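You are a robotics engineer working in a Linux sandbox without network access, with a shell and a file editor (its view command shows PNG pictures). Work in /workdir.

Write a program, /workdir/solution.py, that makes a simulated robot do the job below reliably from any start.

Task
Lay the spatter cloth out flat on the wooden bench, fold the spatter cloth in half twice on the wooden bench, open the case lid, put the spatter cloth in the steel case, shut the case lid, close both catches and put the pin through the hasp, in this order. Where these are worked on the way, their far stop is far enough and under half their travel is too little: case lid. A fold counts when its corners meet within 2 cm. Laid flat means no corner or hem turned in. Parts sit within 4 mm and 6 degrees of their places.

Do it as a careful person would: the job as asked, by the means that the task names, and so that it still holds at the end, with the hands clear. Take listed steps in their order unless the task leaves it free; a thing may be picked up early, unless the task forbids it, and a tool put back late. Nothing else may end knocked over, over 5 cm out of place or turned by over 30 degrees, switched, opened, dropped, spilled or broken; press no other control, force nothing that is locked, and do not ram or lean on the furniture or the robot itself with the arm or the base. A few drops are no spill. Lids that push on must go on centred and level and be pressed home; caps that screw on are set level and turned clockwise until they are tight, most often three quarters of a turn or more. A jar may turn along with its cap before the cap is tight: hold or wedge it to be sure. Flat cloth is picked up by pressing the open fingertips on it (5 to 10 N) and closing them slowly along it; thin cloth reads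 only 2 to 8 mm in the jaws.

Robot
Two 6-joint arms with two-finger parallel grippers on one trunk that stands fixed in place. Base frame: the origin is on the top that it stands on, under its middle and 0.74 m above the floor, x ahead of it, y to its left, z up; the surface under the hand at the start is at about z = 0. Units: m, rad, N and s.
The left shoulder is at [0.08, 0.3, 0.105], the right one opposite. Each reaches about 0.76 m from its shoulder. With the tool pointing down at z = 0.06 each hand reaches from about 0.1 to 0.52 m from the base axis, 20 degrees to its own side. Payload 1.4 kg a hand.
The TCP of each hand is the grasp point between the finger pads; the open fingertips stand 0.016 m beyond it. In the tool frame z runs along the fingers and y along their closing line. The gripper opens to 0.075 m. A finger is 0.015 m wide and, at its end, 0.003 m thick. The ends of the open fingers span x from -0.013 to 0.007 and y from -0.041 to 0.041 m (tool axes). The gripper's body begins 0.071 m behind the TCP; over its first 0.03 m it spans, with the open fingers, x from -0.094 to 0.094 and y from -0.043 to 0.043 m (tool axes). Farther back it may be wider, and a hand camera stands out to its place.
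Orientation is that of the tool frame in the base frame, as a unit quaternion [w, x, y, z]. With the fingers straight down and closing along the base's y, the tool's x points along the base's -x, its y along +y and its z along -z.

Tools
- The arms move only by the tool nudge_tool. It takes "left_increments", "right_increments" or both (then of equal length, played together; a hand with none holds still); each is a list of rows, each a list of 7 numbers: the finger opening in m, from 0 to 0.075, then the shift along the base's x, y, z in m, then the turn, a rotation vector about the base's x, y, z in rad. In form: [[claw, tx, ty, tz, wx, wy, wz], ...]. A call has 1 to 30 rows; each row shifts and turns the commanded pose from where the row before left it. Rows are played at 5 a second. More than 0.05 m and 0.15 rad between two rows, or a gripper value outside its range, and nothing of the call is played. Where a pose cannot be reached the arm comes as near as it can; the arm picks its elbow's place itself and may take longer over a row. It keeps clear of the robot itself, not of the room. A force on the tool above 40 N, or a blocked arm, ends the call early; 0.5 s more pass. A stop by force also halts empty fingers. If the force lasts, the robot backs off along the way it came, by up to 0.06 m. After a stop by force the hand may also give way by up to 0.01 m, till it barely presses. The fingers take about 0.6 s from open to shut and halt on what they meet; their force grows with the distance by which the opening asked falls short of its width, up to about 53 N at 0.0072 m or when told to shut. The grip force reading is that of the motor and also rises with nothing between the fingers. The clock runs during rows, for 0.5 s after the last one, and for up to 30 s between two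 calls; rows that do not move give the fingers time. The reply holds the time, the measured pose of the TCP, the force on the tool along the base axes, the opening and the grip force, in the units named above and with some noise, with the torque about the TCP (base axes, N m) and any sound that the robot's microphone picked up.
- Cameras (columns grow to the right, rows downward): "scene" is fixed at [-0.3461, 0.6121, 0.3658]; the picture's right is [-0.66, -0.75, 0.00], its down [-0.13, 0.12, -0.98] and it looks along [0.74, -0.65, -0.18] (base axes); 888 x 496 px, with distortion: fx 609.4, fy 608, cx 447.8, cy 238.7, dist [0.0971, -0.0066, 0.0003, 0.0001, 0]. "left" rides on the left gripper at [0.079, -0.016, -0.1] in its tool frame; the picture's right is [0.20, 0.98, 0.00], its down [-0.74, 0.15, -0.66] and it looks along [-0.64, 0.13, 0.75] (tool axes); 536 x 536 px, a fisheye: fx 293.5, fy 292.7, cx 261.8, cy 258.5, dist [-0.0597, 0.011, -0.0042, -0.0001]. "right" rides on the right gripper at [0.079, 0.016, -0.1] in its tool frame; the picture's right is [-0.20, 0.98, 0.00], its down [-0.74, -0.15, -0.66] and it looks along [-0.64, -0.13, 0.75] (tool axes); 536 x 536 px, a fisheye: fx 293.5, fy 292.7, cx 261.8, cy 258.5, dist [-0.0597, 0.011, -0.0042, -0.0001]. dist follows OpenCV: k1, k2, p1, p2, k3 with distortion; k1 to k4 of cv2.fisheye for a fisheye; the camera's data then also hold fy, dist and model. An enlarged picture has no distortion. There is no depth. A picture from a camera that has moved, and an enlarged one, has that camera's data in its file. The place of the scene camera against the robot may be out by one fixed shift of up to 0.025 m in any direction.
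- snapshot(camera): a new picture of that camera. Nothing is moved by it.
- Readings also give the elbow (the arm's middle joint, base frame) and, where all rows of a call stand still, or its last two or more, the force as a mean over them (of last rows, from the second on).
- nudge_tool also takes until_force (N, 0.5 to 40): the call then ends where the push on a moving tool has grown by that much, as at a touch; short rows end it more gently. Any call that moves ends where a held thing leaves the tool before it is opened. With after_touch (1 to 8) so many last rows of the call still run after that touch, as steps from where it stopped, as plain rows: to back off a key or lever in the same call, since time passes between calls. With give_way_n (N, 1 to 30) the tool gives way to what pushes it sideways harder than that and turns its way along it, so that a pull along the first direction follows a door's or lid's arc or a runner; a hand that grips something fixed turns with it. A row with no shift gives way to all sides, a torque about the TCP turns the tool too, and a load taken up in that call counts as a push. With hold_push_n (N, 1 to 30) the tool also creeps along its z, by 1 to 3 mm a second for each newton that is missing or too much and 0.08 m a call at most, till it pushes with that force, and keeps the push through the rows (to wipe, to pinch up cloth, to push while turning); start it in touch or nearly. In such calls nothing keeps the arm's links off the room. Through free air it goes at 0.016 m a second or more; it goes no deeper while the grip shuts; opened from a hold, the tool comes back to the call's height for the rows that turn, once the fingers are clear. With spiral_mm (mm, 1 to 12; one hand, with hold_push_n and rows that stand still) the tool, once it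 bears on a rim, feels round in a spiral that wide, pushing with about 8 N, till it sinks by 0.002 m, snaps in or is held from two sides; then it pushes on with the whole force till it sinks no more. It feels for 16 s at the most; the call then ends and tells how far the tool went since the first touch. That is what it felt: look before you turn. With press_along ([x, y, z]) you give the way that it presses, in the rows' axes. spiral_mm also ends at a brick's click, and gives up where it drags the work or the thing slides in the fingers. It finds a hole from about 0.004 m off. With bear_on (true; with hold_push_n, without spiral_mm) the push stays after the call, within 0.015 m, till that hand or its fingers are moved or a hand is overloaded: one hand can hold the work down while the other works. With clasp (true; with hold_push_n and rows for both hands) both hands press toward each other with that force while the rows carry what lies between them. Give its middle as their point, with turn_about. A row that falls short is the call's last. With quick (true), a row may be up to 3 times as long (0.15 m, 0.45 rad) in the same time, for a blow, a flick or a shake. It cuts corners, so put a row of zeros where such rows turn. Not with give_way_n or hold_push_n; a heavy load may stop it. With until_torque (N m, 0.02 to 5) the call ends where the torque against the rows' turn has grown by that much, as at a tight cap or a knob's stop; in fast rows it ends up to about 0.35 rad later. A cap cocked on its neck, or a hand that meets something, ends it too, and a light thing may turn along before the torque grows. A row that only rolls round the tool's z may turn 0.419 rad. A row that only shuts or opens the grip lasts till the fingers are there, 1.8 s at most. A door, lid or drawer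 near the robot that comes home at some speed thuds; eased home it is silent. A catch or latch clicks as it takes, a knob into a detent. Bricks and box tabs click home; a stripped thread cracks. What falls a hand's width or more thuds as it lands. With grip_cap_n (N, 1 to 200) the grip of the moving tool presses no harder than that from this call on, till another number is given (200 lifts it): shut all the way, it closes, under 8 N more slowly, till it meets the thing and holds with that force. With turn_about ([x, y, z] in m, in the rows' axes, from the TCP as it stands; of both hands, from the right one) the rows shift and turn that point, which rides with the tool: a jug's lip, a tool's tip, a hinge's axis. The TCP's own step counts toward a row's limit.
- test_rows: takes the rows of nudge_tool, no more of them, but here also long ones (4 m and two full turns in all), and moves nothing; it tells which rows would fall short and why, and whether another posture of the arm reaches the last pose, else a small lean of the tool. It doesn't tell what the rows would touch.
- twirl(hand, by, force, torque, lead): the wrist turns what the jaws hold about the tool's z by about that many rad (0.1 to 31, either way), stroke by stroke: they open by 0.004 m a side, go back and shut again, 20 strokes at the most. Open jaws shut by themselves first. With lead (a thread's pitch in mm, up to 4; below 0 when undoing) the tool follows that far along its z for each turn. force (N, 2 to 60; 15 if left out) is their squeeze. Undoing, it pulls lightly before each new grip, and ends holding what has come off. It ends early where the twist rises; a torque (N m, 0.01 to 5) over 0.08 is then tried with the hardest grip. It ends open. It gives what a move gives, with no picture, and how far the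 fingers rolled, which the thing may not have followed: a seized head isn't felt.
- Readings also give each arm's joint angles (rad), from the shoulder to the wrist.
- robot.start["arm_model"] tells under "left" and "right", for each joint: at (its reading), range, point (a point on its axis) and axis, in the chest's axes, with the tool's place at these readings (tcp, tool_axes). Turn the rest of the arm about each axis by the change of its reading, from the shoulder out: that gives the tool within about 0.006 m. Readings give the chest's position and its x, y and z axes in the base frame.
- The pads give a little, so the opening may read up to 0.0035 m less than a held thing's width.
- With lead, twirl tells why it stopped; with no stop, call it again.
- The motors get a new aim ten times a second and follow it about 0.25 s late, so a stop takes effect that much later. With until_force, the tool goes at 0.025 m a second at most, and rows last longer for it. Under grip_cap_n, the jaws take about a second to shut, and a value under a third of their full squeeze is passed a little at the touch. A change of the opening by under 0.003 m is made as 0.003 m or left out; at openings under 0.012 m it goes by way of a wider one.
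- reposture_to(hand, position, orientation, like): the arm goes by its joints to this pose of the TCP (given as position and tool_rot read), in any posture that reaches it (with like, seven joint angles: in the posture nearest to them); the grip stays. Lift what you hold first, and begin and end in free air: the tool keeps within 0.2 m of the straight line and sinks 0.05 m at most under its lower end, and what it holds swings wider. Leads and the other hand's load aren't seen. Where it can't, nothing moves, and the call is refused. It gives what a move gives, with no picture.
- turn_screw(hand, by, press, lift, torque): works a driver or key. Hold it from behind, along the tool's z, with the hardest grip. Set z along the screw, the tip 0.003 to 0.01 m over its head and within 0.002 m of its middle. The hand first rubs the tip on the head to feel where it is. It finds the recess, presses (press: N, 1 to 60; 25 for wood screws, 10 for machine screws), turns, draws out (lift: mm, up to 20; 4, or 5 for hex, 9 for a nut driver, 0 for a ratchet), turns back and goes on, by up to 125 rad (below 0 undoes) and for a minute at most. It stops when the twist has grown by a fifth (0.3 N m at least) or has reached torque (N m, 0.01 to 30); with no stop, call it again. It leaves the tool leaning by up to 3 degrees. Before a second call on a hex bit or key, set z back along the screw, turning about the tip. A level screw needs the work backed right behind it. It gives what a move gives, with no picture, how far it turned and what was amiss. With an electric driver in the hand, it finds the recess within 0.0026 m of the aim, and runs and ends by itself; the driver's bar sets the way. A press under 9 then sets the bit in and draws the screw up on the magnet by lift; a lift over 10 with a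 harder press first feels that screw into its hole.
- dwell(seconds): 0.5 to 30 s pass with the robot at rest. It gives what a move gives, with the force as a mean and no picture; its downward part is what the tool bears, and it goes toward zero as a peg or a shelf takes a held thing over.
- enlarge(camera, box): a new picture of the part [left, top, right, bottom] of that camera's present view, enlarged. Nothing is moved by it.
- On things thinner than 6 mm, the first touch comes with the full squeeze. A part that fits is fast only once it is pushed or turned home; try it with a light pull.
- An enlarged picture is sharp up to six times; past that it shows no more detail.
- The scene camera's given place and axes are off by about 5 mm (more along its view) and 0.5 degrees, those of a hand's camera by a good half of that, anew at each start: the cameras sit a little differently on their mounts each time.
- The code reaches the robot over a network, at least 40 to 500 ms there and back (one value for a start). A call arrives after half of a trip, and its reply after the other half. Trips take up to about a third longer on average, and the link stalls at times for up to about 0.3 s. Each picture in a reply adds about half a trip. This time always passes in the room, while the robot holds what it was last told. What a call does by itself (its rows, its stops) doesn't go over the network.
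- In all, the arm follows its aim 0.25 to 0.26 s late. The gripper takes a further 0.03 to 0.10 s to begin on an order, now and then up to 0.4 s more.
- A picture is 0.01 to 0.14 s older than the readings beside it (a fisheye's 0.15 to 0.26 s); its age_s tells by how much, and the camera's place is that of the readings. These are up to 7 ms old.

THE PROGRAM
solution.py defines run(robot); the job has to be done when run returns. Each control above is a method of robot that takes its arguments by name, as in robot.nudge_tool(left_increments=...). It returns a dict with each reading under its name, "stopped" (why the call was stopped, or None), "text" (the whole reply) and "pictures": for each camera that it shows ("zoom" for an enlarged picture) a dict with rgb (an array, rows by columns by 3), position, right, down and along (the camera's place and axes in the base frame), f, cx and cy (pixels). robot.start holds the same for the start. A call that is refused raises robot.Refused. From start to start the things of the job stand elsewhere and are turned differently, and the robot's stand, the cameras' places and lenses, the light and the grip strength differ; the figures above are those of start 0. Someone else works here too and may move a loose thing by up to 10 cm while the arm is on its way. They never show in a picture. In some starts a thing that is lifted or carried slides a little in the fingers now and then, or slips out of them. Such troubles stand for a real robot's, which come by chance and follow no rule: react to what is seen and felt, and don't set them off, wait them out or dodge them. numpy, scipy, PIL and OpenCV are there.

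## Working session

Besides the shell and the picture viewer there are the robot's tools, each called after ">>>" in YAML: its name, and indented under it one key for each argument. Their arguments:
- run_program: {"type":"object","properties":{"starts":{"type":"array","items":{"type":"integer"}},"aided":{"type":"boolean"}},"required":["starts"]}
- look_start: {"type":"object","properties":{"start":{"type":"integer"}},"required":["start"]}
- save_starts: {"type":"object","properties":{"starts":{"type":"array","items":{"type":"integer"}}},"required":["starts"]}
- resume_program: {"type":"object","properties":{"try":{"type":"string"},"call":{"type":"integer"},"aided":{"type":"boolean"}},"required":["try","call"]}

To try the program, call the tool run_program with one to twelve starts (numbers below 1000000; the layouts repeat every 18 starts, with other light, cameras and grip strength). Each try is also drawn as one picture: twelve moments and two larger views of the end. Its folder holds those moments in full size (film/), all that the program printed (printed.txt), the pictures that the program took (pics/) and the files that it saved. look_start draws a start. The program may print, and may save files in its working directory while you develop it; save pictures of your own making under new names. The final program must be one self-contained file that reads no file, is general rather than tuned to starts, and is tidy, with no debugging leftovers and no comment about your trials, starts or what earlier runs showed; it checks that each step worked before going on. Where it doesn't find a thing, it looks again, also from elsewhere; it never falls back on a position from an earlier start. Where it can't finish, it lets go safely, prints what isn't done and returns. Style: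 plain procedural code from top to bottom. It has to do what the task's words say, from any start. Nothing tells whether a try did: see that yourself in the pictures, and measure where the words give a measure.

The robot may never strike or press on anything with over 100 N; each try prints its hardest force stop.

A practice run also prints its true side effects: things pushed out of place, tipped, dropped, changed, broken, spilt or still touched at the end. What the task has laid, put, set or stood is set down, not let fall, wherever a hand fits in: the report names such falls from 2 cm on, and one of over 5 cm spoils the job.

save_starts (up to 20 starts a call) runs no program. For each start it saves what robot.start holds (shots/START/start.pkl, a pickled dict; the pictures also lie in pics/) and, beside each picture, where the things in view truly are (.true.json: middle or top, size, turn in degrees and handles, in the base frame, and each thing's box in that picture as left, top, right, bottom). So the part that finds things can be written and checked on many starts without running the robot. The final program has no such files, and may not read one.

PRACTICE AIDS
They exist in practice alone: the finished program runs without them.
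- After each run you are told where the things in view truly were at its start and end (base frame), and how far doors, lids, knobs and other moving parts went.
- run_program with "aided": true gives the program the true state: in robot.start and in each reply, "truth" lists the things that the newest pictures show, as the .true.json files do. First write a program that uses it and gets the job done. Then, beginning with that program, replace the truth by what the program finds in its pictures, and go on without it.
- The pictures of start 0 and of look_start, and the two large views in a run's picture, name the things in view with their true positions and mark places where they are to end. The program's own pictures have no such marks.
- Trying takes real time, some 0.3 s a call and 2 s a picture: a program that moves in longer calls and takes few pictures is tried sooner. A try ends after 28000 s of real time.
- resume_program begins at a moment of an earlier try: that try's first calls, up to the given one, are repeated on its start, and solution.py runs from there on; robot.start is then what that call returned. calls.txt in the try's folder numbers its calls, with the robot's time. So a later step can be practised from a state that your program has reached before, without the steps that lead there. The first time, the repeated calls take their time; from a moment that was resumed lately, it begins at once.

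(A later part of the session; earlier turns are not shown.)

>>> run_program:
  starts: [0,1,2,3,4,7,8,9,10,12,13,17]
  aided: true

```text
start 0: the program ran to its end; ended at 284 s after 161 calls; force stops 0; side effects: none; picture: runs/016_start0/film.png
truly, at the start (base frame, m): spatter cloth middle [0.361, -0.178, 0.016], its own corners [[0.397, -0.097, 0.001], [0.461, -0.24, 0.001], [0.394, -0.152, 0.048], [0.254, -0.112, 0.001]], 30% lying open; wooden bench top [0.295, 0.2, 0.0], turned 90.0 degrees; case lid middle [0.37, 0.088, 0.054], turned to -0.0 degrees (shut 0.0, open 102.0); steel case top [0.37, 0.095, 0.004], turned 0.0 degrees; locking pin middle [0.114, 0.11, 0.008], turned 70.0 degrees; bracket rib middle [0.435, 0.34, 0.041], turned -90.0 degrees; clamp nut middle [0.345, 0.332, 0.022], turned -90.0 degrees; clamp strap middle [0.375, 0.39, 0.025], turned -90.0 degrees; clamp nut middle [0.27, 0.332, 0.022], turned -90.0 degrees; clamp strap middle [0.375, 0.446, 0.025], turned -90.0 degrees; box leaflet middle [0.589, -0.31, 0.133], turned -90.0 degrees; heel pin middle [0.26, 0.39, 0.025], turned -90.0 degrees; stop pin middle [0.2, 0.334, 0.035], turned -90.0 degrees; heel pin middle [0.26, 0.446, 0.025], turned -90.0 degrees; tee weld sample middle [0.295, -0.465, 0.022], turned -90.0 degrees; steel case middle [0.356, 0.083, 0.025], turned 0.0 degrees
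truly, at the end (base frame, m): spatter cloth middle [0.372, -0.317, 0.022], its own corners [[0.447, -0.266, 0.001], [0.415, -0.34, 0.001], [0.451, -0.372, 0.001], [0.335, -0.267, 0.001]], 22% lying open; case lid middle [0.368, 0.101, 0.054], turned to -0.0 degrees (shut 0.0, open 102.0); steel case top [0.368, 0.108, 0.004], turned 3.0 degrees; locking pin middle [0.373, -0.03, 0.05], turned 140.0 degrees; near case catch middle [0.304, -0.021, 0.047], turned to 0.0 degrees (shut 0.0, open 50.0); far case catch middle [0.444, -0.014, 0.047], turned to 0.0 degrees (shut 0.0, open 50.0); steel case middle [0.354, 0.095, 0.025], turned 3.0 degrees; bracket rib middle [0.435, 0.34, 0.041], turned -90.0 degrees; clamp nut middle [0.345, 0.332, 0.022], turned -90.0 degrees; clamp nut middle [0.27, 0.332, 0.022], turned -90.0 degrees; box leaflet middle [0.589, -0.31, 0.133], turned -90.0 degrees; clamp strap middle [0.375, 0.39, 0.025], turned -90.0 degrees; stop pin middle [0.2, 0.334, 0.035], turned -90.0 degrees; heel pin middle [0.26, 0.39, 0.025], turned -90.0 degrees; butt weld sample middle [0.21, -0.439, 0.018], turned -90.0 degrees; tee weld sample middle [0.295, -0.465, 0.022], turned -90.0 degrees
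truly, parts that move: case lid turns from 0 (shut) to 102 (open) degrees: -0 at the start, -0 to 102 on the way, -0 at the end; far case catch turns from 0 (shut) to 50 (open) degrees: 50 at the start, -0 to 50 on the way, 0 at the end; near case catch turns from 0 (shut) to 50 (open) degrees: 50 at the start, -0 to 50 on the way, 0 at the end

start 1: the program ran to its end; ended at 420 s after 198 calls; force stops 0; side effects: none; picture: runs/016_start1/film.png
truly, at the start (base frame, m): spatter cloth middle [0.239, -0.253, 0.018], its own corners [[0.292, -0.187, 0.001], [0.304, -0.342, 0.001], [0.251, -0.241, 0.054], [0.171, -0.159, 0.001]], 29% lying open; wooden bench top [0.245, 0.2, 0.0], turned 90.0 degrees; case lid middle [0.32, 0.088, 0.054], turned to -0.0 degrees (shut 0.0, open 102.0); steel case top [0.32, 0.095, 0.004], turned 0.0 degrees; locking pin middle [0.138, 0.087, 0.008], turned -28.0 degrees; bracket rib middle [0.385, 0.34, 0.041], turned -90.0 degrees; box leaflet middle [0.539, -0.31, 0.133], turned -90.0 degrees; clamp nut middle [0.295, 0.332, 0.022], turned -90.0 degrees; clamp strap middle [0.325, 0.39, 0.025], turned -90.0 degrees; clamp strap middle [0.325, 0.446, 0.025], turned -90.0 degrees; clamp nut middle [0.22, 0.332, 0.022], turned -90.0 degrees; heel pin middle [0.21, 0.39, 0.025], turned -90.0 degrees; steel case middle [0.306, 0.083, 0.025], turned 0.0 degrees; tee weld sample middle [0.245, -0.465, 0.022], turned -90.0 degrees; heel pin middle [0.21, 0.446, 0.025], turned -90.0 degrees; far case catch middle [0.39, -0.053, 0.03], turned to 50.0 degrees (shut 0.0, open 50.0)
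truly, at the end (base frame, m): spatter cloth middle [0.394, -0.291, 0.014], its own corners [[0.296, -0.295, 0.001], [0.437, -0.48, 0.021], [0.325, -0.267, 0.002], [0.342, -0.102, 0.001]], 38% lying open; wooden bench top [0.245, 0.2, 0.0], turned 90.0 degrees; case lid middle [0.32, 0.088, 0.054], turned to -0.0 degrees (shut 0.0, open 102.0); locking pin middle [0.138, 0.087, 0.008], turned -28.0 degrees; clamp nut middle [0.295, 0.332, 0.022], turned -90.0 degrees; clamp nut middle [0.22, 0.332, 0.022], turned -90.0 degrees; heel pin middle [0.21, 0.39, 0.025], turned -90.0 degrees; stop pin middle [0.15, 0.334, 0.035], turned -90.0 degrees; clamp strap middle [0.325, 0.39, 0.025], turned -90.0 degrees; bracket rib middle [0.385, 0.34, 0.041], turned -90.0 degrees; stop pin middle [0.15, 0.39, 0.035], turned -90.0 degrees; heel pin middle [0.21, 0.446, 0.025], turned -90.0 degrees; clamp strap middle [0.325, 0.446, 0.025], turned -90.0 degrees; tee weld sample middle [0.245, -0.465, 0.022], turned -90.0 degrees; stop pin middle [0.15, 0.446, 0.035], turned -90.0 degrees; butt weld sample middle [0.16, -0.439, 0.018], turned -90.0 degrees
truly, parts that move: case lid turns from 0 (shut) to 102 (open) degrees: -0 at the start, -0 to -0 on the way, -0 at the end; far case catch turns from 0 (shut) to 50 (open) degrees: 50 at the start, 50 to 50 on the way, 50 at the end; near case catch turns from 0 (shut) to 50 (open) degrees: 50 at the start, 50 to 50 on the way, 50 at the end

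start 2: the program ran to its end; ended at 386 s after 210 calls; force stops 0; side effects: none; picture: runs/016_start2/film.png
truly, at the start (base frame, m): spatter cloth middle [0.256, -0.228, 0.018], its own corners [[0.28, -0.148, 0.001], [0.352, -0.274, 0.001], [0.302, -0.223, 0.034], [0.147, -0.174, 0.001]], 28% lying open; wooden bench top [0.245, 0.2, 0.0], turned 90.0 degrees; case lid middle [0.32, 0.088, 0.054], turned to -0.0 degrees (shut 0.0, open 102.0); steel case top [0.32, 0.095, 0.004], turned 0.0 degrees; locking pin middle [0.157, -0.052, 0.008], turned -169.0 degrees; bracket rib middle [0.385, 0.34, 0.041], turned -90.0 degrees; box leaflet middle [0.539, -0.31, 0.133], turned -90.0 degrees; clamp nut middle [0.295, 0.332, 0.022], turned -90.0 degrees; clamp strap middle [0.325, 0.39, 0.025], turned -90.0 degrees; clamp strap middle [0.325, 0.446, 0.025], turned -90.0 degrees; clamp nut middle [0.22, 0.332, 0.022], turned -90.0 degrees; heel pin middle [0.21, 0.39, 0.025], turned -90.0 degrees; steel case middle [0.306, 0.083, 0.025], turned 0.0 degrees; tee weld sample middle [0.245, -0.465, 0.022], turned -90.0 degrees; heel pin middle [0.21, 0.446, 0.025], turned -90.0 degrees; far case catch middle [0.39, -0.053, 0.03], turned to 50.0 degrees (shut 0.0, open 50.0)
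truly, at the end (base frame, m): spatter cloth middle [0.308, -0.314, 0.009], its own corners [[0.233, -0.462, 0.017], [0.423, -0.408, 0.001], [0.417, -0.177, 0.001], [0.175, -0.174, 0.005]], 73% lying open; wooden bench top [0.245, 0.2, 0.0], turned 90.0 degrees; case lid middle [0.32, 0.088, 0.054], turned to -0.0 degrees (shut 0.0, open 102.0); locking pin middle [0.157, -0.052, 0.008], turned -169.0 degrees; clamp nut middle [0.295, 0.332, 0.022], turned -90.0 degrees; clamp nut middle [0.22, 0.332, 0.022], turned -90.0 degrees; heel pin middle [0.21, 0.39, 0.025], turned -90.0 degrees; stop pin middle [0.15, 0.334, 0.035], turned -90.0 degrees; clamp strap middle [0.325, 0.39, 0.025], turned -90.0 degrees; bracket rib middle [0.385, 0.34, 0.041], turned -90.0 degrees; stop pin middle [0.15, 0.39, 0.035], turned -90.0 degrees; butt weld sample middle [0.16, -0.439, 0.018], turned -90.0 degrees; heel pin middle [0.21, 0.446, 0.025], turned -90.0 degrees; clamp strap middle [0.325, 0.446, 0.025], turned -90.0 degrees; tee weld sample middle [0.245, -0.465, 0.022], turned -90.0 degrees; stop pin middle [0.15, 0.446, 0.035], turned -90.0 degrees
truly, parts that move: case lid turns from 0 (shut) to 102 (open) degrees: -0 at the start, -0 to -0 on the way, -0 at the end; far case catch turns from 0 (shut) to 50 (open) degrees: 50 at the start, 50 to 50 on the way, 50 at the end; near case catch turns from 0 (shut) to 50 (open) degrees: 50 at the start, 50 to 50 on the way, 50 at the end

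start 3: the program ran to its end; ended at 465 s after 222 calls; force stops 0; side effects: none; picture: runs/016_start3/film.png
truly, at the start (base frame, m): spatter cloth middle [0.31, -0.273, 0.018], its own corners [[0.346, -0.193, 0.001], [0.409, -0.331, 0.001], [0.328, -0.26, 0.047], [0.194, -0.226, 0.001]], 29% lying open; wooden bench top [0.295, 0.15, 0.0], turned 90.0 degrees; case lid middle [0.37, 0.038, 0.054], turned to -0.0 degrees (shut 0.0, open 102.0); steel case top [0.37, 0.045, 0.004], turned 0.0 degrees; locking pin middle [0.133, 0.003, 0.008], turned -171.0 degrees; bracket rib middle [0.435, 0.29, 0.041], turned -90.0 degrees; clamp strap middle [0.375, 0.34, 0.025], turned -90.0 degrees; clamp nut middle [0.345, 0.282, 0.022], turned -90.0 degrees; clamp strap middle [0.375, 0.396, 0.025], turned -90.0 degrees; clamp nut middle [0.27, 0.282, 0.022], turned -90.0 degrees; heel pin middle [0.26, 0.34, 0.025], turned -90.0 degrees; heel pin middle [0.26, 0.396, 0.025], turned -90.0 degrees; box leaflet middle [0.589, -0.36, 0.133], turned -90.0 degrees; stop pin middle [0.2, 0.284, 0.035], turned -90.0 degrees; stop pin middle [0.2, 0.34, 0.035], turned -90.0 degrees; far case catch middle [0.44, -0.103, 0.03], turned to 50.0 degrees (shut 0.0, open 50.0)
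truly, at the end (base frame, m): spatter cloth middle [0.281, -0.292, 0.005], its own corners [[0.396, -0.251, 0.003], [0.439, -0.4, 0.001], [0.205, -0.448, 0.001], [0.214, -0.174, 0.003]], 67% lying open; wooden bench top [0.295, 0.15, 0.0], turned 90.0 degrees; case lid middle [0.37, 0.038, 0.054], turned to -0.0 degrees (shut 0.0, open 102.0); locking pin middle [0.133, 0.003, 0.008], turned -171.0 degrees; heel pin middle [0.26, 0.34, 0.025], turned -90.0 degrees; stop pin middle [0.2, 0.34, 0.035], turned -90.0 degrees; stop pin middle [0.2, 0.284, 0.035], turned -90.0 degrees; clamp nut middle [0.27, 0.282, 0.022], turned -90.0 degrees; heel pin middle [0.26, 0.396, 0.025], turned -90.0 degrees; stop pin middle [0.2, 0.396, 0.035], turned -90.0 degrees; clamp nut middle [0.345, 0.282, 0.022], turned -90.0 degrees; clamp strap middle [0.375, 0.34, 0.025], turned -90.0 degrees; near case catch middle [0.3, -0.103, 0.03], turned to 50.0 degrees (shut 0.0, open 50.0); clamp strap middle [0.375, 0.396, 0.025], turned -90.0 degrees; bracket rib middle [0.435, 0.29, 0.041], turned -90.0 degrees; butt weld sample middle [0.21, -0.489, 0.018], turned -90.0 degrees
truly, parts that move: case lid turns from 0 (shut) to 102 (open) degrees: -0 at the start, -0 to -0 on the way, -0 at the end; far case catch turns from 0 (shut) to 50 (open) degrees: 50 at the start, 50 to 50 on the way, 50 at the end; near case catch turns from 0 (shut) to 50 (open) degrees: 50 at the start, 50 to 50 on the way, 50 at the end

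start 4: the program ran to its end; ended at 472 s after 247 calls; force stops 0; side effects: none; picture: runs/016_start4/film.png
truly, at the start (base frame, m): spatter cloth middle [0.399, -0.202, 0.018], its own corners [[0.433, -0.127, 0.005], [0.494, -0.268, 0.001], [0.456, -0.222, 0.032], [0.278, -0.161, 0.001]], 29% lying open; wooden bench top [0.345, 0.2, 0.0], turned 90.0 degrees; case lid middle [0.42, 0.088, 0.054], turned to -0.0 degrees (shut 0.0, open 102.0); locking pin middle [0.189, 0.137, 0.008], turned 63.0 degrees; clamp nut middle [0.395, 0.332, 0.022], turned -90.0 degrees; bracket rib middle [0.485, 0.34, 0.041], turned -90.0 degrees; clamp nut middle [0.32, 0.332, 0.022], turned -90.0 degrees; clamp strap middle [0.425, 0.39, 0.025], turned -90.0 degrees; heel pin middle [0.31, 0.39, 0.025], turned -90.0 degrees; stop pin middle [0.25, 0.334, 0.035], turned -90.0 degrees; clamp strap middle [0.425, 0.446, 0.025], turned -90.0 degrees; stop pin middle [0.25, 0.39, 0.035], turned -90.0 degrees; heel pin middle [0.31, 0.446, 0.025], turned -90.0 degrees; tee weld sample middle [0.345, -0.465, 0.022], turned -90.0 degrees; butt weld sample middle [0.26, -0.439, 0.018], turned -90.0 degrees; stop pin middle [0.25, 0.446, 0.035], turned -90.0 degrees
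truly, at the end (base frame, m): spatter cloth middle [0.255, -0.29, 0.015], its own corners [[0.264, -0.275, 0.01], [0.236, -0.219, 0.001], [0.367, -0.219, 0.001], [0.357, -0.396, 0.001]], 43% lying open; wooden bench top [0.345, 0.2, 0.0], turned 90.0 degrees; case lid middle [0.42, 0.088, 0.054], turned to -0.0 degrees (shut 0.0, open 102.0); locking pin middle [0.189, 0.137, 0.008], turned 63.0 degrees; stop pin middle [0.25, 0.334, 0.035], turned -90.0 degrees; clamp nut middle [0.32, 0.332, 0.022], turned -90.0 degrees; butt weld sample middle [0.26, -0.439, 0.018], turned -90.0 degrees; clamp nut middle [0.395, 0.332, 0.022], turned -90.0 degrees; tee weld sample middle [0.345, -0.465, 0.022], turned -90.0 degrees; lap weld sample middle [0.26, -0.502, 0.018], turned -90.0 degrees; bracket rib middle [0.485, 0.34, 0.041], turned -90.0 degrees; near case catch middle [0.35, -0.053, 0.03], turned to 50.0 degrees (shut 0.0, open 50.0); pipe weld sample middle [0.26, -0.568, 0.022], turned -90.0 degrees; steel case middle [0.406, 0.083, 0.025], turned 0.0 degrees; far case catch middle [0.49, -0.053, 0.03], turned to 50.0 degrees (shut 0.0, open 50.0); box leaflet middle [0.639, -0.31, 0.133], turned -90.0 degrees
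truly, parts that move: case lid turns from 0 (shut) to 102 (open) degrees: -0 at the start, -0 to -0 on the way, -0 at the end; near case catch turns from 0 (shut) to 50 (open) degrees: 50 at the start, 50 to 50 on the way, 50 at the end; far case catch turns from 0 (shut) to 50 (open) degrees: 50 at the start, 50 to 50 on the way, 50 at the end

start 7: the program ran to its end; ended at 407 s after 202 calls; force stops 0; side effects: none; picture: runs/016_start7/film.png
truly, at the start (base frame, m): spatter cloth middle [0.381, -0.283, 0.021], its own corners [[0.446, -0.232, 0.002], [0.417, -0.383, 0.001], [0.398, -0.347, 0.066], [0.313, -0.163, 0.004]], 28% lying open; wooden bench top [0.345, 0.15, 0.0], turned 90.0 degrees; case lid middle [0.42, 0.038, 0.054], turned to -0.0 degrees (shut 0.0, open 102.0); steel case top [0.42, 0.045, 0.004], turned 0.0 degrees; locking pin middle [0.248, 0.154, 0.008], turned 152.0 degrees; clamp nut middle [0.395, 0.282, 0.022], turned -90.0 degrees; clamp strap middle [0.425, 0.34, 0.025], turned -90.0 degrees; bracket rib middle [0.485, 0.29, 0.041], turned -90.0 degrees; clamp nut middle [0.32, 0.282, 0.022], turned -90.0 degrees; heel pin middle [0.31, 0.34, 0.025], turned -90.0 degrees; clamp strap middle [0.425, 0.396, 0.025], turned -90.0 degrees; heel pin middle [0.31, 0.396, 0.025], turned -90.0 degrees; stop pin middle [0.25, 0.284, 0.035], turned -90.0 degrees; stop pin middle [0.25, 0.34, 0.035], turned -90.0 degrees; stop pin middle [0.25, 0.396, 0.035], turned -90.0 degrees; near case catch middle [0.35, -0.103, 0.03], turned to 50.0 degrees (shut 0.0, open 50.0)
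truly, at the end (base frame, m): spatter cloth middle [0.389, -0.285, 0.01], its own corners [[0.256, -0.341, 0.001], [0.425, -0.452, 0.007], [0.406, -0.287, 0.014], [0.428, -0.155, 0.008]], 41% lying open; case lid middle [0.42, 0.038, 0.054], turned to -0.0 degrees (shut 0.0, open 102.0); locking pin middle [0.248, 0.154, 0.008], turned 152.0 degrees; stop pin middle [0.25, 0.34, 0.035], turned -90.0 degrees; stop pin middle [0.25, 0.284, 0.035], turned -90.0 degrees; stop pin middle [0.25, 0.396, 0.035], turned -90.0 degrees; heel pin middle [0.31, 0.34, 0.025], turned -90.0 degrees; clamp nut middle [0.32, 0.282, 0.022], turned -90.0 degrees; clamp nut middle [0.395, 0.282, 0.022], turned -90.0 degrees; clamp strap middle [0.425, 0.34, 0.025], turned -90.0 degrees; butt weld sample middle [0.26, -0.489, 0.018], turned -90.0 degrees; clamp strap middle [0.425, 0.396, 0.025], turned -90.0 degrees; tee weld sample middle [0.345, -0.515, 0.022], turned -90.0 degrees; bracket rib middle [0.485, 0.29, 0.041], turned -90.0 degrees; near case catch middle [0.35, -0.103, 0.03], turned to 50.0 degrees (shut 0.0, open 50.0); far case catch middle [0.49, -0.103, 0.03], turned to 50.0 degrees (shut 0.0, open 50.0)
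truly, parts that move: case lid turns from 0 (shut) to 102 (open) degrees: -0 at the start, -0 to -0 on the way, -0 at the end; near case catch turns from 0 (shut) to 50 (open) degrees: 50 at the start, 50 to 50 on the way, 50 at the end; far case catch turns from 0 (shut) to 50 (open) degrees: 50 at the start, 50 to 50 on the way, 50 at the end

start 8: the program ran to its end; ended at 317 s after 193 calls; force stops 0; side effects: none; picture: runs/016_start8/film.png
truly, at the start (base frame, m): spatter cloth middle [0.272, -0.174, 0.015], its own corners [[0.309, -0.096, 0.001], [0.373, -0.231, 0.002], [0.261, -0.129, 0.036], [0.171, -0.112, 0.001]], 30% lying open; wooden bench top [0.245, 0.25, 0.0], turned 90.0 degrees; case lid middle [0.32, 0.138, 0.054], turned to -0.0 degrees (shut 0.0, open 102.0); steel case top [0.32, 0.145, 0.004], turned 0.0 degrees; locking pin middle [0.156, 0.009, 0.008], turned -34.0 degrees; bracket rib middle [0.385, 0.39, 0.041], turned -90.0 degrees; box leaflet middle [0.539, -0.26, 0.133], turned -90.0 degrees; clamp nut middle [0.295, 0.382, 0.022], turned -90.0 degrees; clamp strap middle [0.325, 0.44, 0.025], turned -90.0 degrees; steel case middle [0.306, 0.133, 0.025], turned 0.0 degrees; clamp nut middle [0.22, 0.382, 0.022], turned -90.0 degrees; tee weld sample middle [0.245, -0.415, 0.022], turned -90.0 degrees; clamp strap middle [0.325, 0.496, 0.025], turned -90.0 degrees; heel pin middle [0.21, 0.44, 0.025], turned -90.0 degrees; corner weld sample middle [0.245, -0.495, 0.022], turned -90.0 degrees; stop pin middle [0.15, 0.384, 0.035], turned -90.0 degrees
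truly, at the end (base frame, m): spatter cloth middle [0.325, 0.354, 0.035], its own corners [[0.38, 0.243, 0.056], [0.367, 0.344, 0.004], [0.24, 0.427, 0.011], [0.252, 0.333, 0.029]], 30% lying open; wooden bench top [0.245, 0.25, 0.0], turned 90.0 degrees; case lid middle [0.32, 0.138, 0.054], turned to -0.0 degrees (shut 0.0, open 102.0); locking pin middle [0.156, 0.009, 0.008], turned -34.0 degrees; clamp nut middle [0.22, 0.382, 0.022], turned -90.0 degrees; stop pin middle [0.15, 0.384, 0.035], turned -90.0 degrees; bracket rib middle [0.385, 0.39, 0.041], turned -90.0 degrees; heel pin middle [0.21, 0.44, 0.025], turned -90.0 degrees; clamp strap middle [0.325, 0.44, 0.025], turned -90.0 degrees; stop pin middle [0.15, 0.44, 0.035], turned -90.0 degrees; butt weld sample middle [0.16, -0.389, 0.018], turned -90.0 degrees; heel pin middle [0.21, 0.496, 0.025], turned -90.0 degrees; tee weld sample middle [0.245, -0.415, 0.022], turned -90.0 degrees; clamp strap middle [0.325, 0.496, 0.025], turned -90.0 degrees; steel case middle [0.306, 0.133, 0.025], turned 0.0 degrees; near case catch middle [0.25, -0.003, 0.03], turned to 50.0 degrees (shut 0.0, open 50.0)
truly, parts that move: case lid turns from 0 (shut) to 102 (open) degrees: -0 at the start, -0 to -0 on the way, -0 at the end; near case catch turns from 0 (shut) to 50 (open) degrees: 50 at the start, 50 to 50 on the way, 50 at the end; far case catch turns from 0 (shut) to 50 (open) degrees: 50 at the start, 50 to 50 on the way, 50 at the end
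7, in cloth_part
    park('left'); views,mask=survey(in_room(far_edge()-.15,LANE)); report(n,views,mask)
                             ~~~~~~^^^^^^^^^^^^^^^^^^^^^^^^^^^^^^
  File "solution.py", line 896, in survey
    raise Failed("the cloth was not found")
<run_path>.Failed: the cloth was not found

start 9: the program ran to its end; ended at 390 s after 193 calls; force stops 0; side effects: none; picture: runs/016_start9/film.png
truly, at the start (base frame, m): spatter cloth middle [0.333, -0.223, 0.017], its own corners [[0.349, -0.159, 0.001], [0.426, -0.289, 0.001], [0.328, -0.169, 0.022], [0.223, -0.171, 0.001]], 27% lying open; wooden bench top [0.295, 0.2, 0.0], turned 90.0 degrees; case lid middle [0.37, 0.088, 0.054], turned to -0.0 degrees (shut 0.0, open 102.0); steel case top [0.37, 0.095, 0.004], turned 0.0 degrees; locking pin middle [0.316, -0.084, 0.008], turned -116.0 degrees; bracket rib middle [0.435, 0.34, 0.041], turned -90.0 degrees; clamp nut middle [0.345, 0.332, 0.022], turned -90.0 degrees; clamp strap middle [0.375, 0.39, 0.025], turned -90.0 degrees; clamp nut middle [0.27, 0.332, 0.022], turned -90.0 degrees; clamp strap middle [0.375, 0.446, 0.025], turned -90.0 degrees; heel pin middle [0.26, 0.39, 0.025], turned -90.0 degrees; box leaflet middle [0.589, -0.31, 0.133], turned -90.0 degrees; stop pin middle [0.2, 0.334, 0.035], turned -90.0 degrees; heel pin middle [0.26, 0.446, 0.025], turned -90.0 degrees; tee weld sample middle [0.295, -0.465, 0.022], turned -90.0 degrees; stop pin middle [0.2, 0.39, 0.035], turned -90.0 degrees
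truly, at the end (base frame, m): spatter cloth middle [0.312, -0.252, 0.006], its own corners [[0.377, -0.306, 0.002], [0.494, -0.308, 0.001], [0.213, -0.411, 0.009], [0.199, -0.147, 0.001]], 65% lying open; case lid middle [0.37, 0.088, 0.054], turned to -0.0 degrees (shut 0.0, open 102.0); locking pin middle [0.316, -0.084, 0.008], turned -116.0 degrees; stop pin middle [0.2, 0.334, 0.035], turned -90.0 degrees; clamp nut middle [0.27, 0.332, 0.022], turned -90.0 degrees; heel pin middle [0.26, 0.39, 0.025], turned -90.0 degrees; stop pin middle [0.2, 0.39, 0.035], turned -90.0 degrees; clamp nut middle [0.345, 0.332, 0.022], turned -90.0 degrees; heel pin middle [0.26, 0.446, 0.025], turned -90.0 degrees; stop pin middle [0.2, 0.446, 0.035], turned -90.0 degrees; clamp strap middle [0.375, 0.39, 0.025], turned -90.0 degrees; butt weld sample middle [0.21, -0.439, 0.018], turned -90.0 degrees; bracket rib middle [0.435, 0.34, 0.041], turned -90.0 degrees; clamp strap middle [0.375, 0.446, 0.025], turned -90.0 degrees; tee weld sample middle [0.295, -0.465, 0.022], turned -90.0 degrees; steel case middle [0.356, 0.083, 0.025], turned 0.0 degrees
truly, parts that move: case lid turns from 0 (shut) to 102 (open) degrees: -0 at the start, -0 to -0 on the way, -0 at the end; near case catch turns from 0 (shut) to 50 (open) degrees: 50 at the start, 50 to 50 on the way, 50 at the end; far case catch turns from 0 (shut) to 50 (open) degrees: 50 at the start, 50 to 50 on the way, 50 at the end

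start 10: the program ran to its end; ended at 209 s after 144 calls; force stops 0; side effects: none; picture: runs/016_start10/film.png
truly, at the start (base frame, m): spatter cloth middle [0.332, -0.211, 0.019], its own corners [[0.383, -0.148, 0.001], [0.397, -0.301, 0.001], [0.374, -0.216, 0.053], [0.266, -0.121, 0.001]], 27% lying open; wooden bench top [0.345, 0.2, 0.0], turned 90.0 degrees; case lid middle [0.42, 0.088, 0.054], turned to -0.0 degrees (shut 0.0, open 102.0); steel case top [0.42, 0.095, 0.004], turned 0.0 degrees; clamp nut middle [0.395, 0.332, 0.022], turned -90.0 degrees; bracket rib middle [0.485, 0.34, 0.041], turned -90.0 degrees; clamp nut middle [0.32, 0.332, 0.022], turned -90.0 degrees; clamp strap middle [0.425, 0.39, 0.025], turned -90.0 degrees; heel pin middle [0.31, 0.39, 0.025], turned -90.0 degrees; stop pin middle [0.25, 0.334, 0.035], turned -90.0 degrees; clamp strap middle [0.425, 0.446, 0.025], turned -90.0 degrees; stop pin middle [0.25, 0.39, 0.035], turned -90.0 degrees; heel pin middle [0.31, 0.446, 0.025], turned -90.0 degrees; tee weld sample middle [0.345, -0.465, 0.022], turned -90.0 degrees; butt weld sample middle [0.26, -0.439, 0.018], turned -90.0 degrees; stop pin middle [0.25, 0.446, 0.035], turned -90.0 degrees
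truly, at the end (base frame, m): spatter cloth middle [0.438, -0.3, 0.016], its own corners [[0.493, -0.358, 0.001], [0.461, -0.393, 0.001], [0.356, -0.372, 0.005], [0.33, -0.193, 0.001]], 36% lying open; wooden bench top [0.345, 0.2, 0.0], turned 90.0 degrees; case lid middle [0.421, 0.092, 0.054], turned to -0.0 degrees (shut 0.0, open 102.0); locking pin middle [0.424, -0.028, 0.05], turned 97.0 degrees; near case catch middle [0.353, -0.028, 0.047], turned to 0.0 degrees (shut 0.0, open 50.0); far case catch middle [0.493, -0.026, 0.047], turned to 0.0 degrees (shut 0.0, open 50.0); steel case middle [0.407, 0.087, 0.025], turned 1.0 degrees; clamp nut middle [0.395, 0.332, 0.022], turned -90.0 degrees; bracket rib middle [0.485, 0.34, 0.041], turned -90.0 degrees; clamp nut middle [0.32, 0.332, 0.022], turned -90.0 degrees; stop pin middle [0.25, 0.334, 0.035], turned -90.0 degrees; heel pin middle [0.31, 0.39, 0.025], turned -90.0 degrees; box leaflet middle [0.639, -0.31, 0.133], turned -90.0 degrees; stop pin middle [0.25, 0.39, 0.035], turned -90.0 degrees; heel pin middle [0.31, 0.446, 0.025], turned -90.0 degrees; stop pin middle [0.25, 0.446, 0.035], turned -90.0 degrees
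truly, parts that move: case lid turns from 0 (shut) to 102 (open) degrees: -0 at the start, -0 to 102 on the way, -0 at the end; near case catch turns from 0 (shut) to 50 (open) degrees: 50 at the start, -0 to 50 on the way, 0 at the end; far case catch turns from 0 (shut) to 50 (open) degrees: 50 at the start, -0 to 50 on the way, 0 at the end

start 12: the program ran to its end; ended at 265 s after 146 calls; force stops 0; side effects: none; picture: runs/016_start12/film.png
truly, at the start (base frame, m): spatter cloth middle [0.366, -0.316, 0.015], its own corners [[0.4, -0.227, 0.001], [0.465, -0.373, 0.002], [0.353, -0.283, 0.035], [0.268, -0.251, 0.001]], 31% lying open; wooden bench top [0.345, 0.15, 0.0], turned 90.0 degrees; case lid middle [0.42, 0.038, 0.054], turned to -0.0 degrees (shut 0.0, open 102.0); steel case top [0.42, 0.045, 0.004], turned 0.0 degrees; locking pin middle [0.244, 0.079, 0.008], turned 52.0 degrees; clamp nut middle [0.395, 0.282, 0.022], turned -90.0 degrees; clamp strap middle [0.425, 0.34, 0.025], turned -90.0 degrees; bracket rib middle [0.485, 0.29, 0.041], turned -90.0 degrees; clamp nut middle [0.32, 0.282, 0.022], turned -90.0 degrees; heel pin middle [0.31, 0.34, 0.025], turned -90.0 degrees; clamp strap middle [0.425, 0.396, 0.025], turned -90.0 degrees; heel pin middle [0.31, 0.396, 0.025], turned -90.0 degrees; stop pin middle [0.25, 0.284, 0.035], turned -90.0 degrees; stop pin middle [0.25, 0.34, 0.035], turned -90.0 degrees; stop pin middle [0.25, 0.396, 0.035], turned -90.0 degrees; near case catch middle [0.35, -0.103, 0.03], turned to 50.0 degrees (shut 0.0, open 50.0)
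truly, at the end (base frame, m): spatter cloth middle [0.394, -0.381, 0.014], its own corners [[0.439, -0.329, 0.003], [0.482, -0.444, 0.027], [0.418, -0.372, 0.002], [0.291, -0.273, 0.001]], 32% lying open; case lid middle [0.42, 0.04, 0.054], turned to -0.0 degrees (shut 0.0, open 102.0); locking pin middle [0.42, -0.079, 0.05], turned 132.0 degrees; near case catch middle [0.351, -0.079, 0.047], turned to 0.1 degrees (shut 0.0, open 50.0); far case catch middle [0.491, -0.078, 0.047], turned to 0.0 degrees (shut 0.0, open 50.0); steel case middle [0.406, 0.035, 0.025], turned 0.0 degrees; clamp nut middle [0.395, 0.282, 0.022], turned -90.0 degrees; clamp nut middle [0.32, 0.282, 0.022], turned -90.0 degrees; bracket rib middle [0.485, 0.29, 0.041], turned -90.0 degrees; stop pin middle [0.25, 0.284, 0.035], turned -90.0 degrees; clamp strap middle [0.425, 0.34, 0.025], turned -90.0 degrees; heel pin middle [0.31, 0.34, 0.025], turned -90.0 degrees; stop pin middle [0.25, 0.34, 0.035], turned -90.0 degrees; box leaflet middle [0.639, -0.36, 0.133], turned -90.0 degrees; clamp strap middle [0.425, 0.396, 0.025], turned -90.0 degrees; heel pin middle [0.31, 0.396, 0.025], turned -90.0 degrees
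truly, parts that move: case lid turns from 0 (shut) to 102 (open) degrees: -0 at the start, -0 to 102 on the way, -0 at the end; near case catch turns from 0 (shut) to 50 (open) degrees: 50 at the start, -0 to 50 on the way, 0.1 at the end; far case catch turns from 0 (shut) to 50 (open) degrees: 50 at the start, -0 to 50 on the way, 0 at the end

start 13: the program ran to its end; ended at 243 s after 151 calls; force stops 1, the hardest at 40 N; side effects: none; picture: runs/016_start13/film.png
truly, at the start (base frame, m): spatter cloth middle [0.361, -0.21, 0.019], its own corners [[0.395, -0.155, 0.001], [0.424, -0.295, 0.001], [0.381, -0.17, 0.022], [0.274, -0.135, 0.001]], 24% lying open; wooden bench top [0.295, 0.25, 0.0], turned 90.0 degrees; case lid middle [0.37, 0.138, 0.054], turned to -0.0 degrees (shut 0.0, open 102.0); steel case top [0.37, 0.145, 0.004], turned 0.0 degrees; locking pin middle [0.31, -0.034, 0.008], turned -85.0 degrees; bracket rib middle [0.435, 0.39, 0.041], turned -90.0 degrees; clamp nut middle [0.345, 0.382, 0.022], turned -90.0 degrees; clamp strap middle [0.375, 0.44, 0.025], turned -90.0 degrees; clamp nut middle [0.27, 0.382, 0.022], turned -90.0 degrees; tee weld sample middle [0.295, -0.415, 0.022], turned -90.0 degrees; steel case middle [0.356, 0.133, 0.025], turned 0.0 degrees; box leaflet middle [0.589, -0.26, 0.133], turned -90.0 degrees; heel pin middle [0.26, 0.44, 0.025], turned -90.0 degrees; clamp strap middle [0.375, 0.496, 0.025], turned -90.0 degrees; butt weld sample middle [0.21, -0.389, 0.018], turned -90.0 degrees; stop pin middle [0.2, 0.384, 0.035], turned -90.0 degrees
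truly, at the end (base frame, m): spatter cloth middle [0.385, -0.292, 0.017], its own corners [[0.408, -0.262, 0.03], [0.405, -0.356, 0.045], [0.378, -0.207, 0.003], [0.321, -0.198, 0.001]], 21% lying open; wooden bench top [0.295, 0.25, 0.0], turned 90.0 degrees; case lid middle [0.371, 0.149, 0.054], turned to -0.0 degrees (shut 0.0, open 102.0); locking pin middle [0.382, 0.0, 0.008], turned -75.0 degrees; near case catch middle [0.307, 0.026, 0.047], turned to 0.0 degrees (shut 0.0, open 50.0); far case catch middle [0.447, 0.034, 0.047], turned to 0.0 degrees (shut 0.0, open 50.0); steel case middle [0.357, 0.143, 0.025], turned 3.0 degrees; clamp nut middle [0.345, 0.382, 0.022], turned -90.0 degrees; bracket rib middle [0.435, 0.39, 0.041], turned -90.0 degrees; clamp nut middle [0.27, 0.382, 0.022], turned -90.0 degrees; clamp strap middle [0.375, 0.44, 0.025], turned -90.0 degrees; stop pin middle [0.2, 0.384, 0.035], turned -90.0 degrees; heel pin middle [0.26, 0.44, 0.025], turned -90.0 degrees; box leaflet middle [0.589, -0.26, 0.133], turned -90.0 degrees; stop pin middle [0.2, 0.44, 0.035], turned -90.0 degrees; clamp strap middle [0.375, 0.496, 0.025], turned -90.0 degrees
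truly, parts that move: case lid turns from 0 (shut) to 102 (open) degrees: -0 at the start, -0 to 102 on the way, -0 at the end; far case catch turns from 0 (shut) to 50 (open) degrees: 50 at the start, 0 to 50 on the way, 0 at the end; near case catch turns from 0 (shut) to 50 (open) degrees: 50 at the start, -0 to 50 on the way, 0 at the end

start 17: the program ran to its end; ended at 422 s after 214 calls; force stops 0; side effects: none; picture: runs/016_start17/film.png
truly, at the start (base frame, m): spatter cloth middle [0.3, -0.147, 0.019], its own corners [[0.337, -0.094, 0.001], [0.374, -0.229, 0.001], [0.361, -0.15, 0.062], [0.203, -0.057, 0.001]], 27% lying open; wooden bench top [0.245, 0.3, 0.0], turned 90.0 degrees; case lid middle [0.32, 0.188, 0.054], turned to -0.0 degrees (shut 0.0, open 102.0); steel case top [0.32, 0.195, 0.004], turned 0.0 degrees; locking pin middle [0.078, 0.104, 0.008], turned -110.0 degrees; bracket rib middle [0.385, 0.44, 0.041], turned -90.0 degrees; box leaflet middle [0.539, -0.21, 0.133], turned -90.0 degrees; steel case middle [0.306, 0.183, 0.025], turned 0.0 degrees; clamp nut middle [0.295, 0.432, 0.022], turned -90.0 degrees; tee weld sample middle [0.245, -0.365, 0.022], turned -90.0 degrees; clamp strap middle [0.325, 0.49, 0.025], turned -90.0 degrees; corner weld sample middle [0.245, -0.445, 0.022], turned -90.0 degrees; clamp nut middle [0.22, 0.432, 0.022], turned -90.0 degrees; far case catch middle [0.39, 0.047, 0.03], turned to 50.0 degrees (shut 0.0, open 50.0); butt weld sample middle [0.16, -0.339, 0.018], turned -90.0 degrees; clamp strap middle [0.325, 0.546, 0.025], turned -90.0 degrees
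truly, at the end (base frame, m): spatter cloth middle [0.382, -0.175, 0.007], its own corners [[0.365, 0.028, 0.007], [0.306, -0.173, 0.002], [0.387, -0.378, 0.028], [0.277, -0.144, 0.001]], 42% lying open; case lid middle [0.32, 0.188, 0.054], turned to -0.0 degrees (shut 0.0, open 102.0); locking pin middle [0.078, 0.104, 0.008], turned -110.0 degrees; tee weld sample middle [0.245, -0.365, 0.022], turned -90.0 degrees; clamp nut middle [0.295, 0.432, 0.022], turned -90.0 degrees; clamp nut middle [0.22, 0.432, 0.022], turned -90.0 degrees; stop pin middle [0.15, 0.434, 0.035], turned -90.0 degrees; steel case middle [0.306, 0.183, 0.025], turned 0.0 degrees; bracket rib middle [0.385, 0.44, 0.041], turned -90.0 degrees; butt weld sample middle [0.16, -0.339, 0.018], turned -90.0 degrees; heel pin middle [0.21, 0.49, 0.025], turned -90.0 degrees; box leaflet middle [0.539, -0.21, 0.133], turned -90.0 degrees; clamp strap middle [0.325, 0.49, 0.025], turned -90.0 degrees; corner weld sample middle [0.245, -0.445, 0.022], turned -90.0 degrees; stop pin middle [0.15, 0.49, 0.035], turned -90.0 degrees; lap weld sample middle [0.16, -0.402, 0.018], turned -90.0 degrees
truly, parts that move: case lid turns from 0 (shut) to 102 (open) degrees: -0 at the start, -0 to -0 on the way, -0 at the end; far case catch turns from 0 (shut) to 50 (open) degrees: 50 at the start, 50 to 50 on the way, 50 at the end; near case catch turns from 0 (shut) to 50 (open) degrees: 50 at the start, 50 to 50 on the way, 50 at the end
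```

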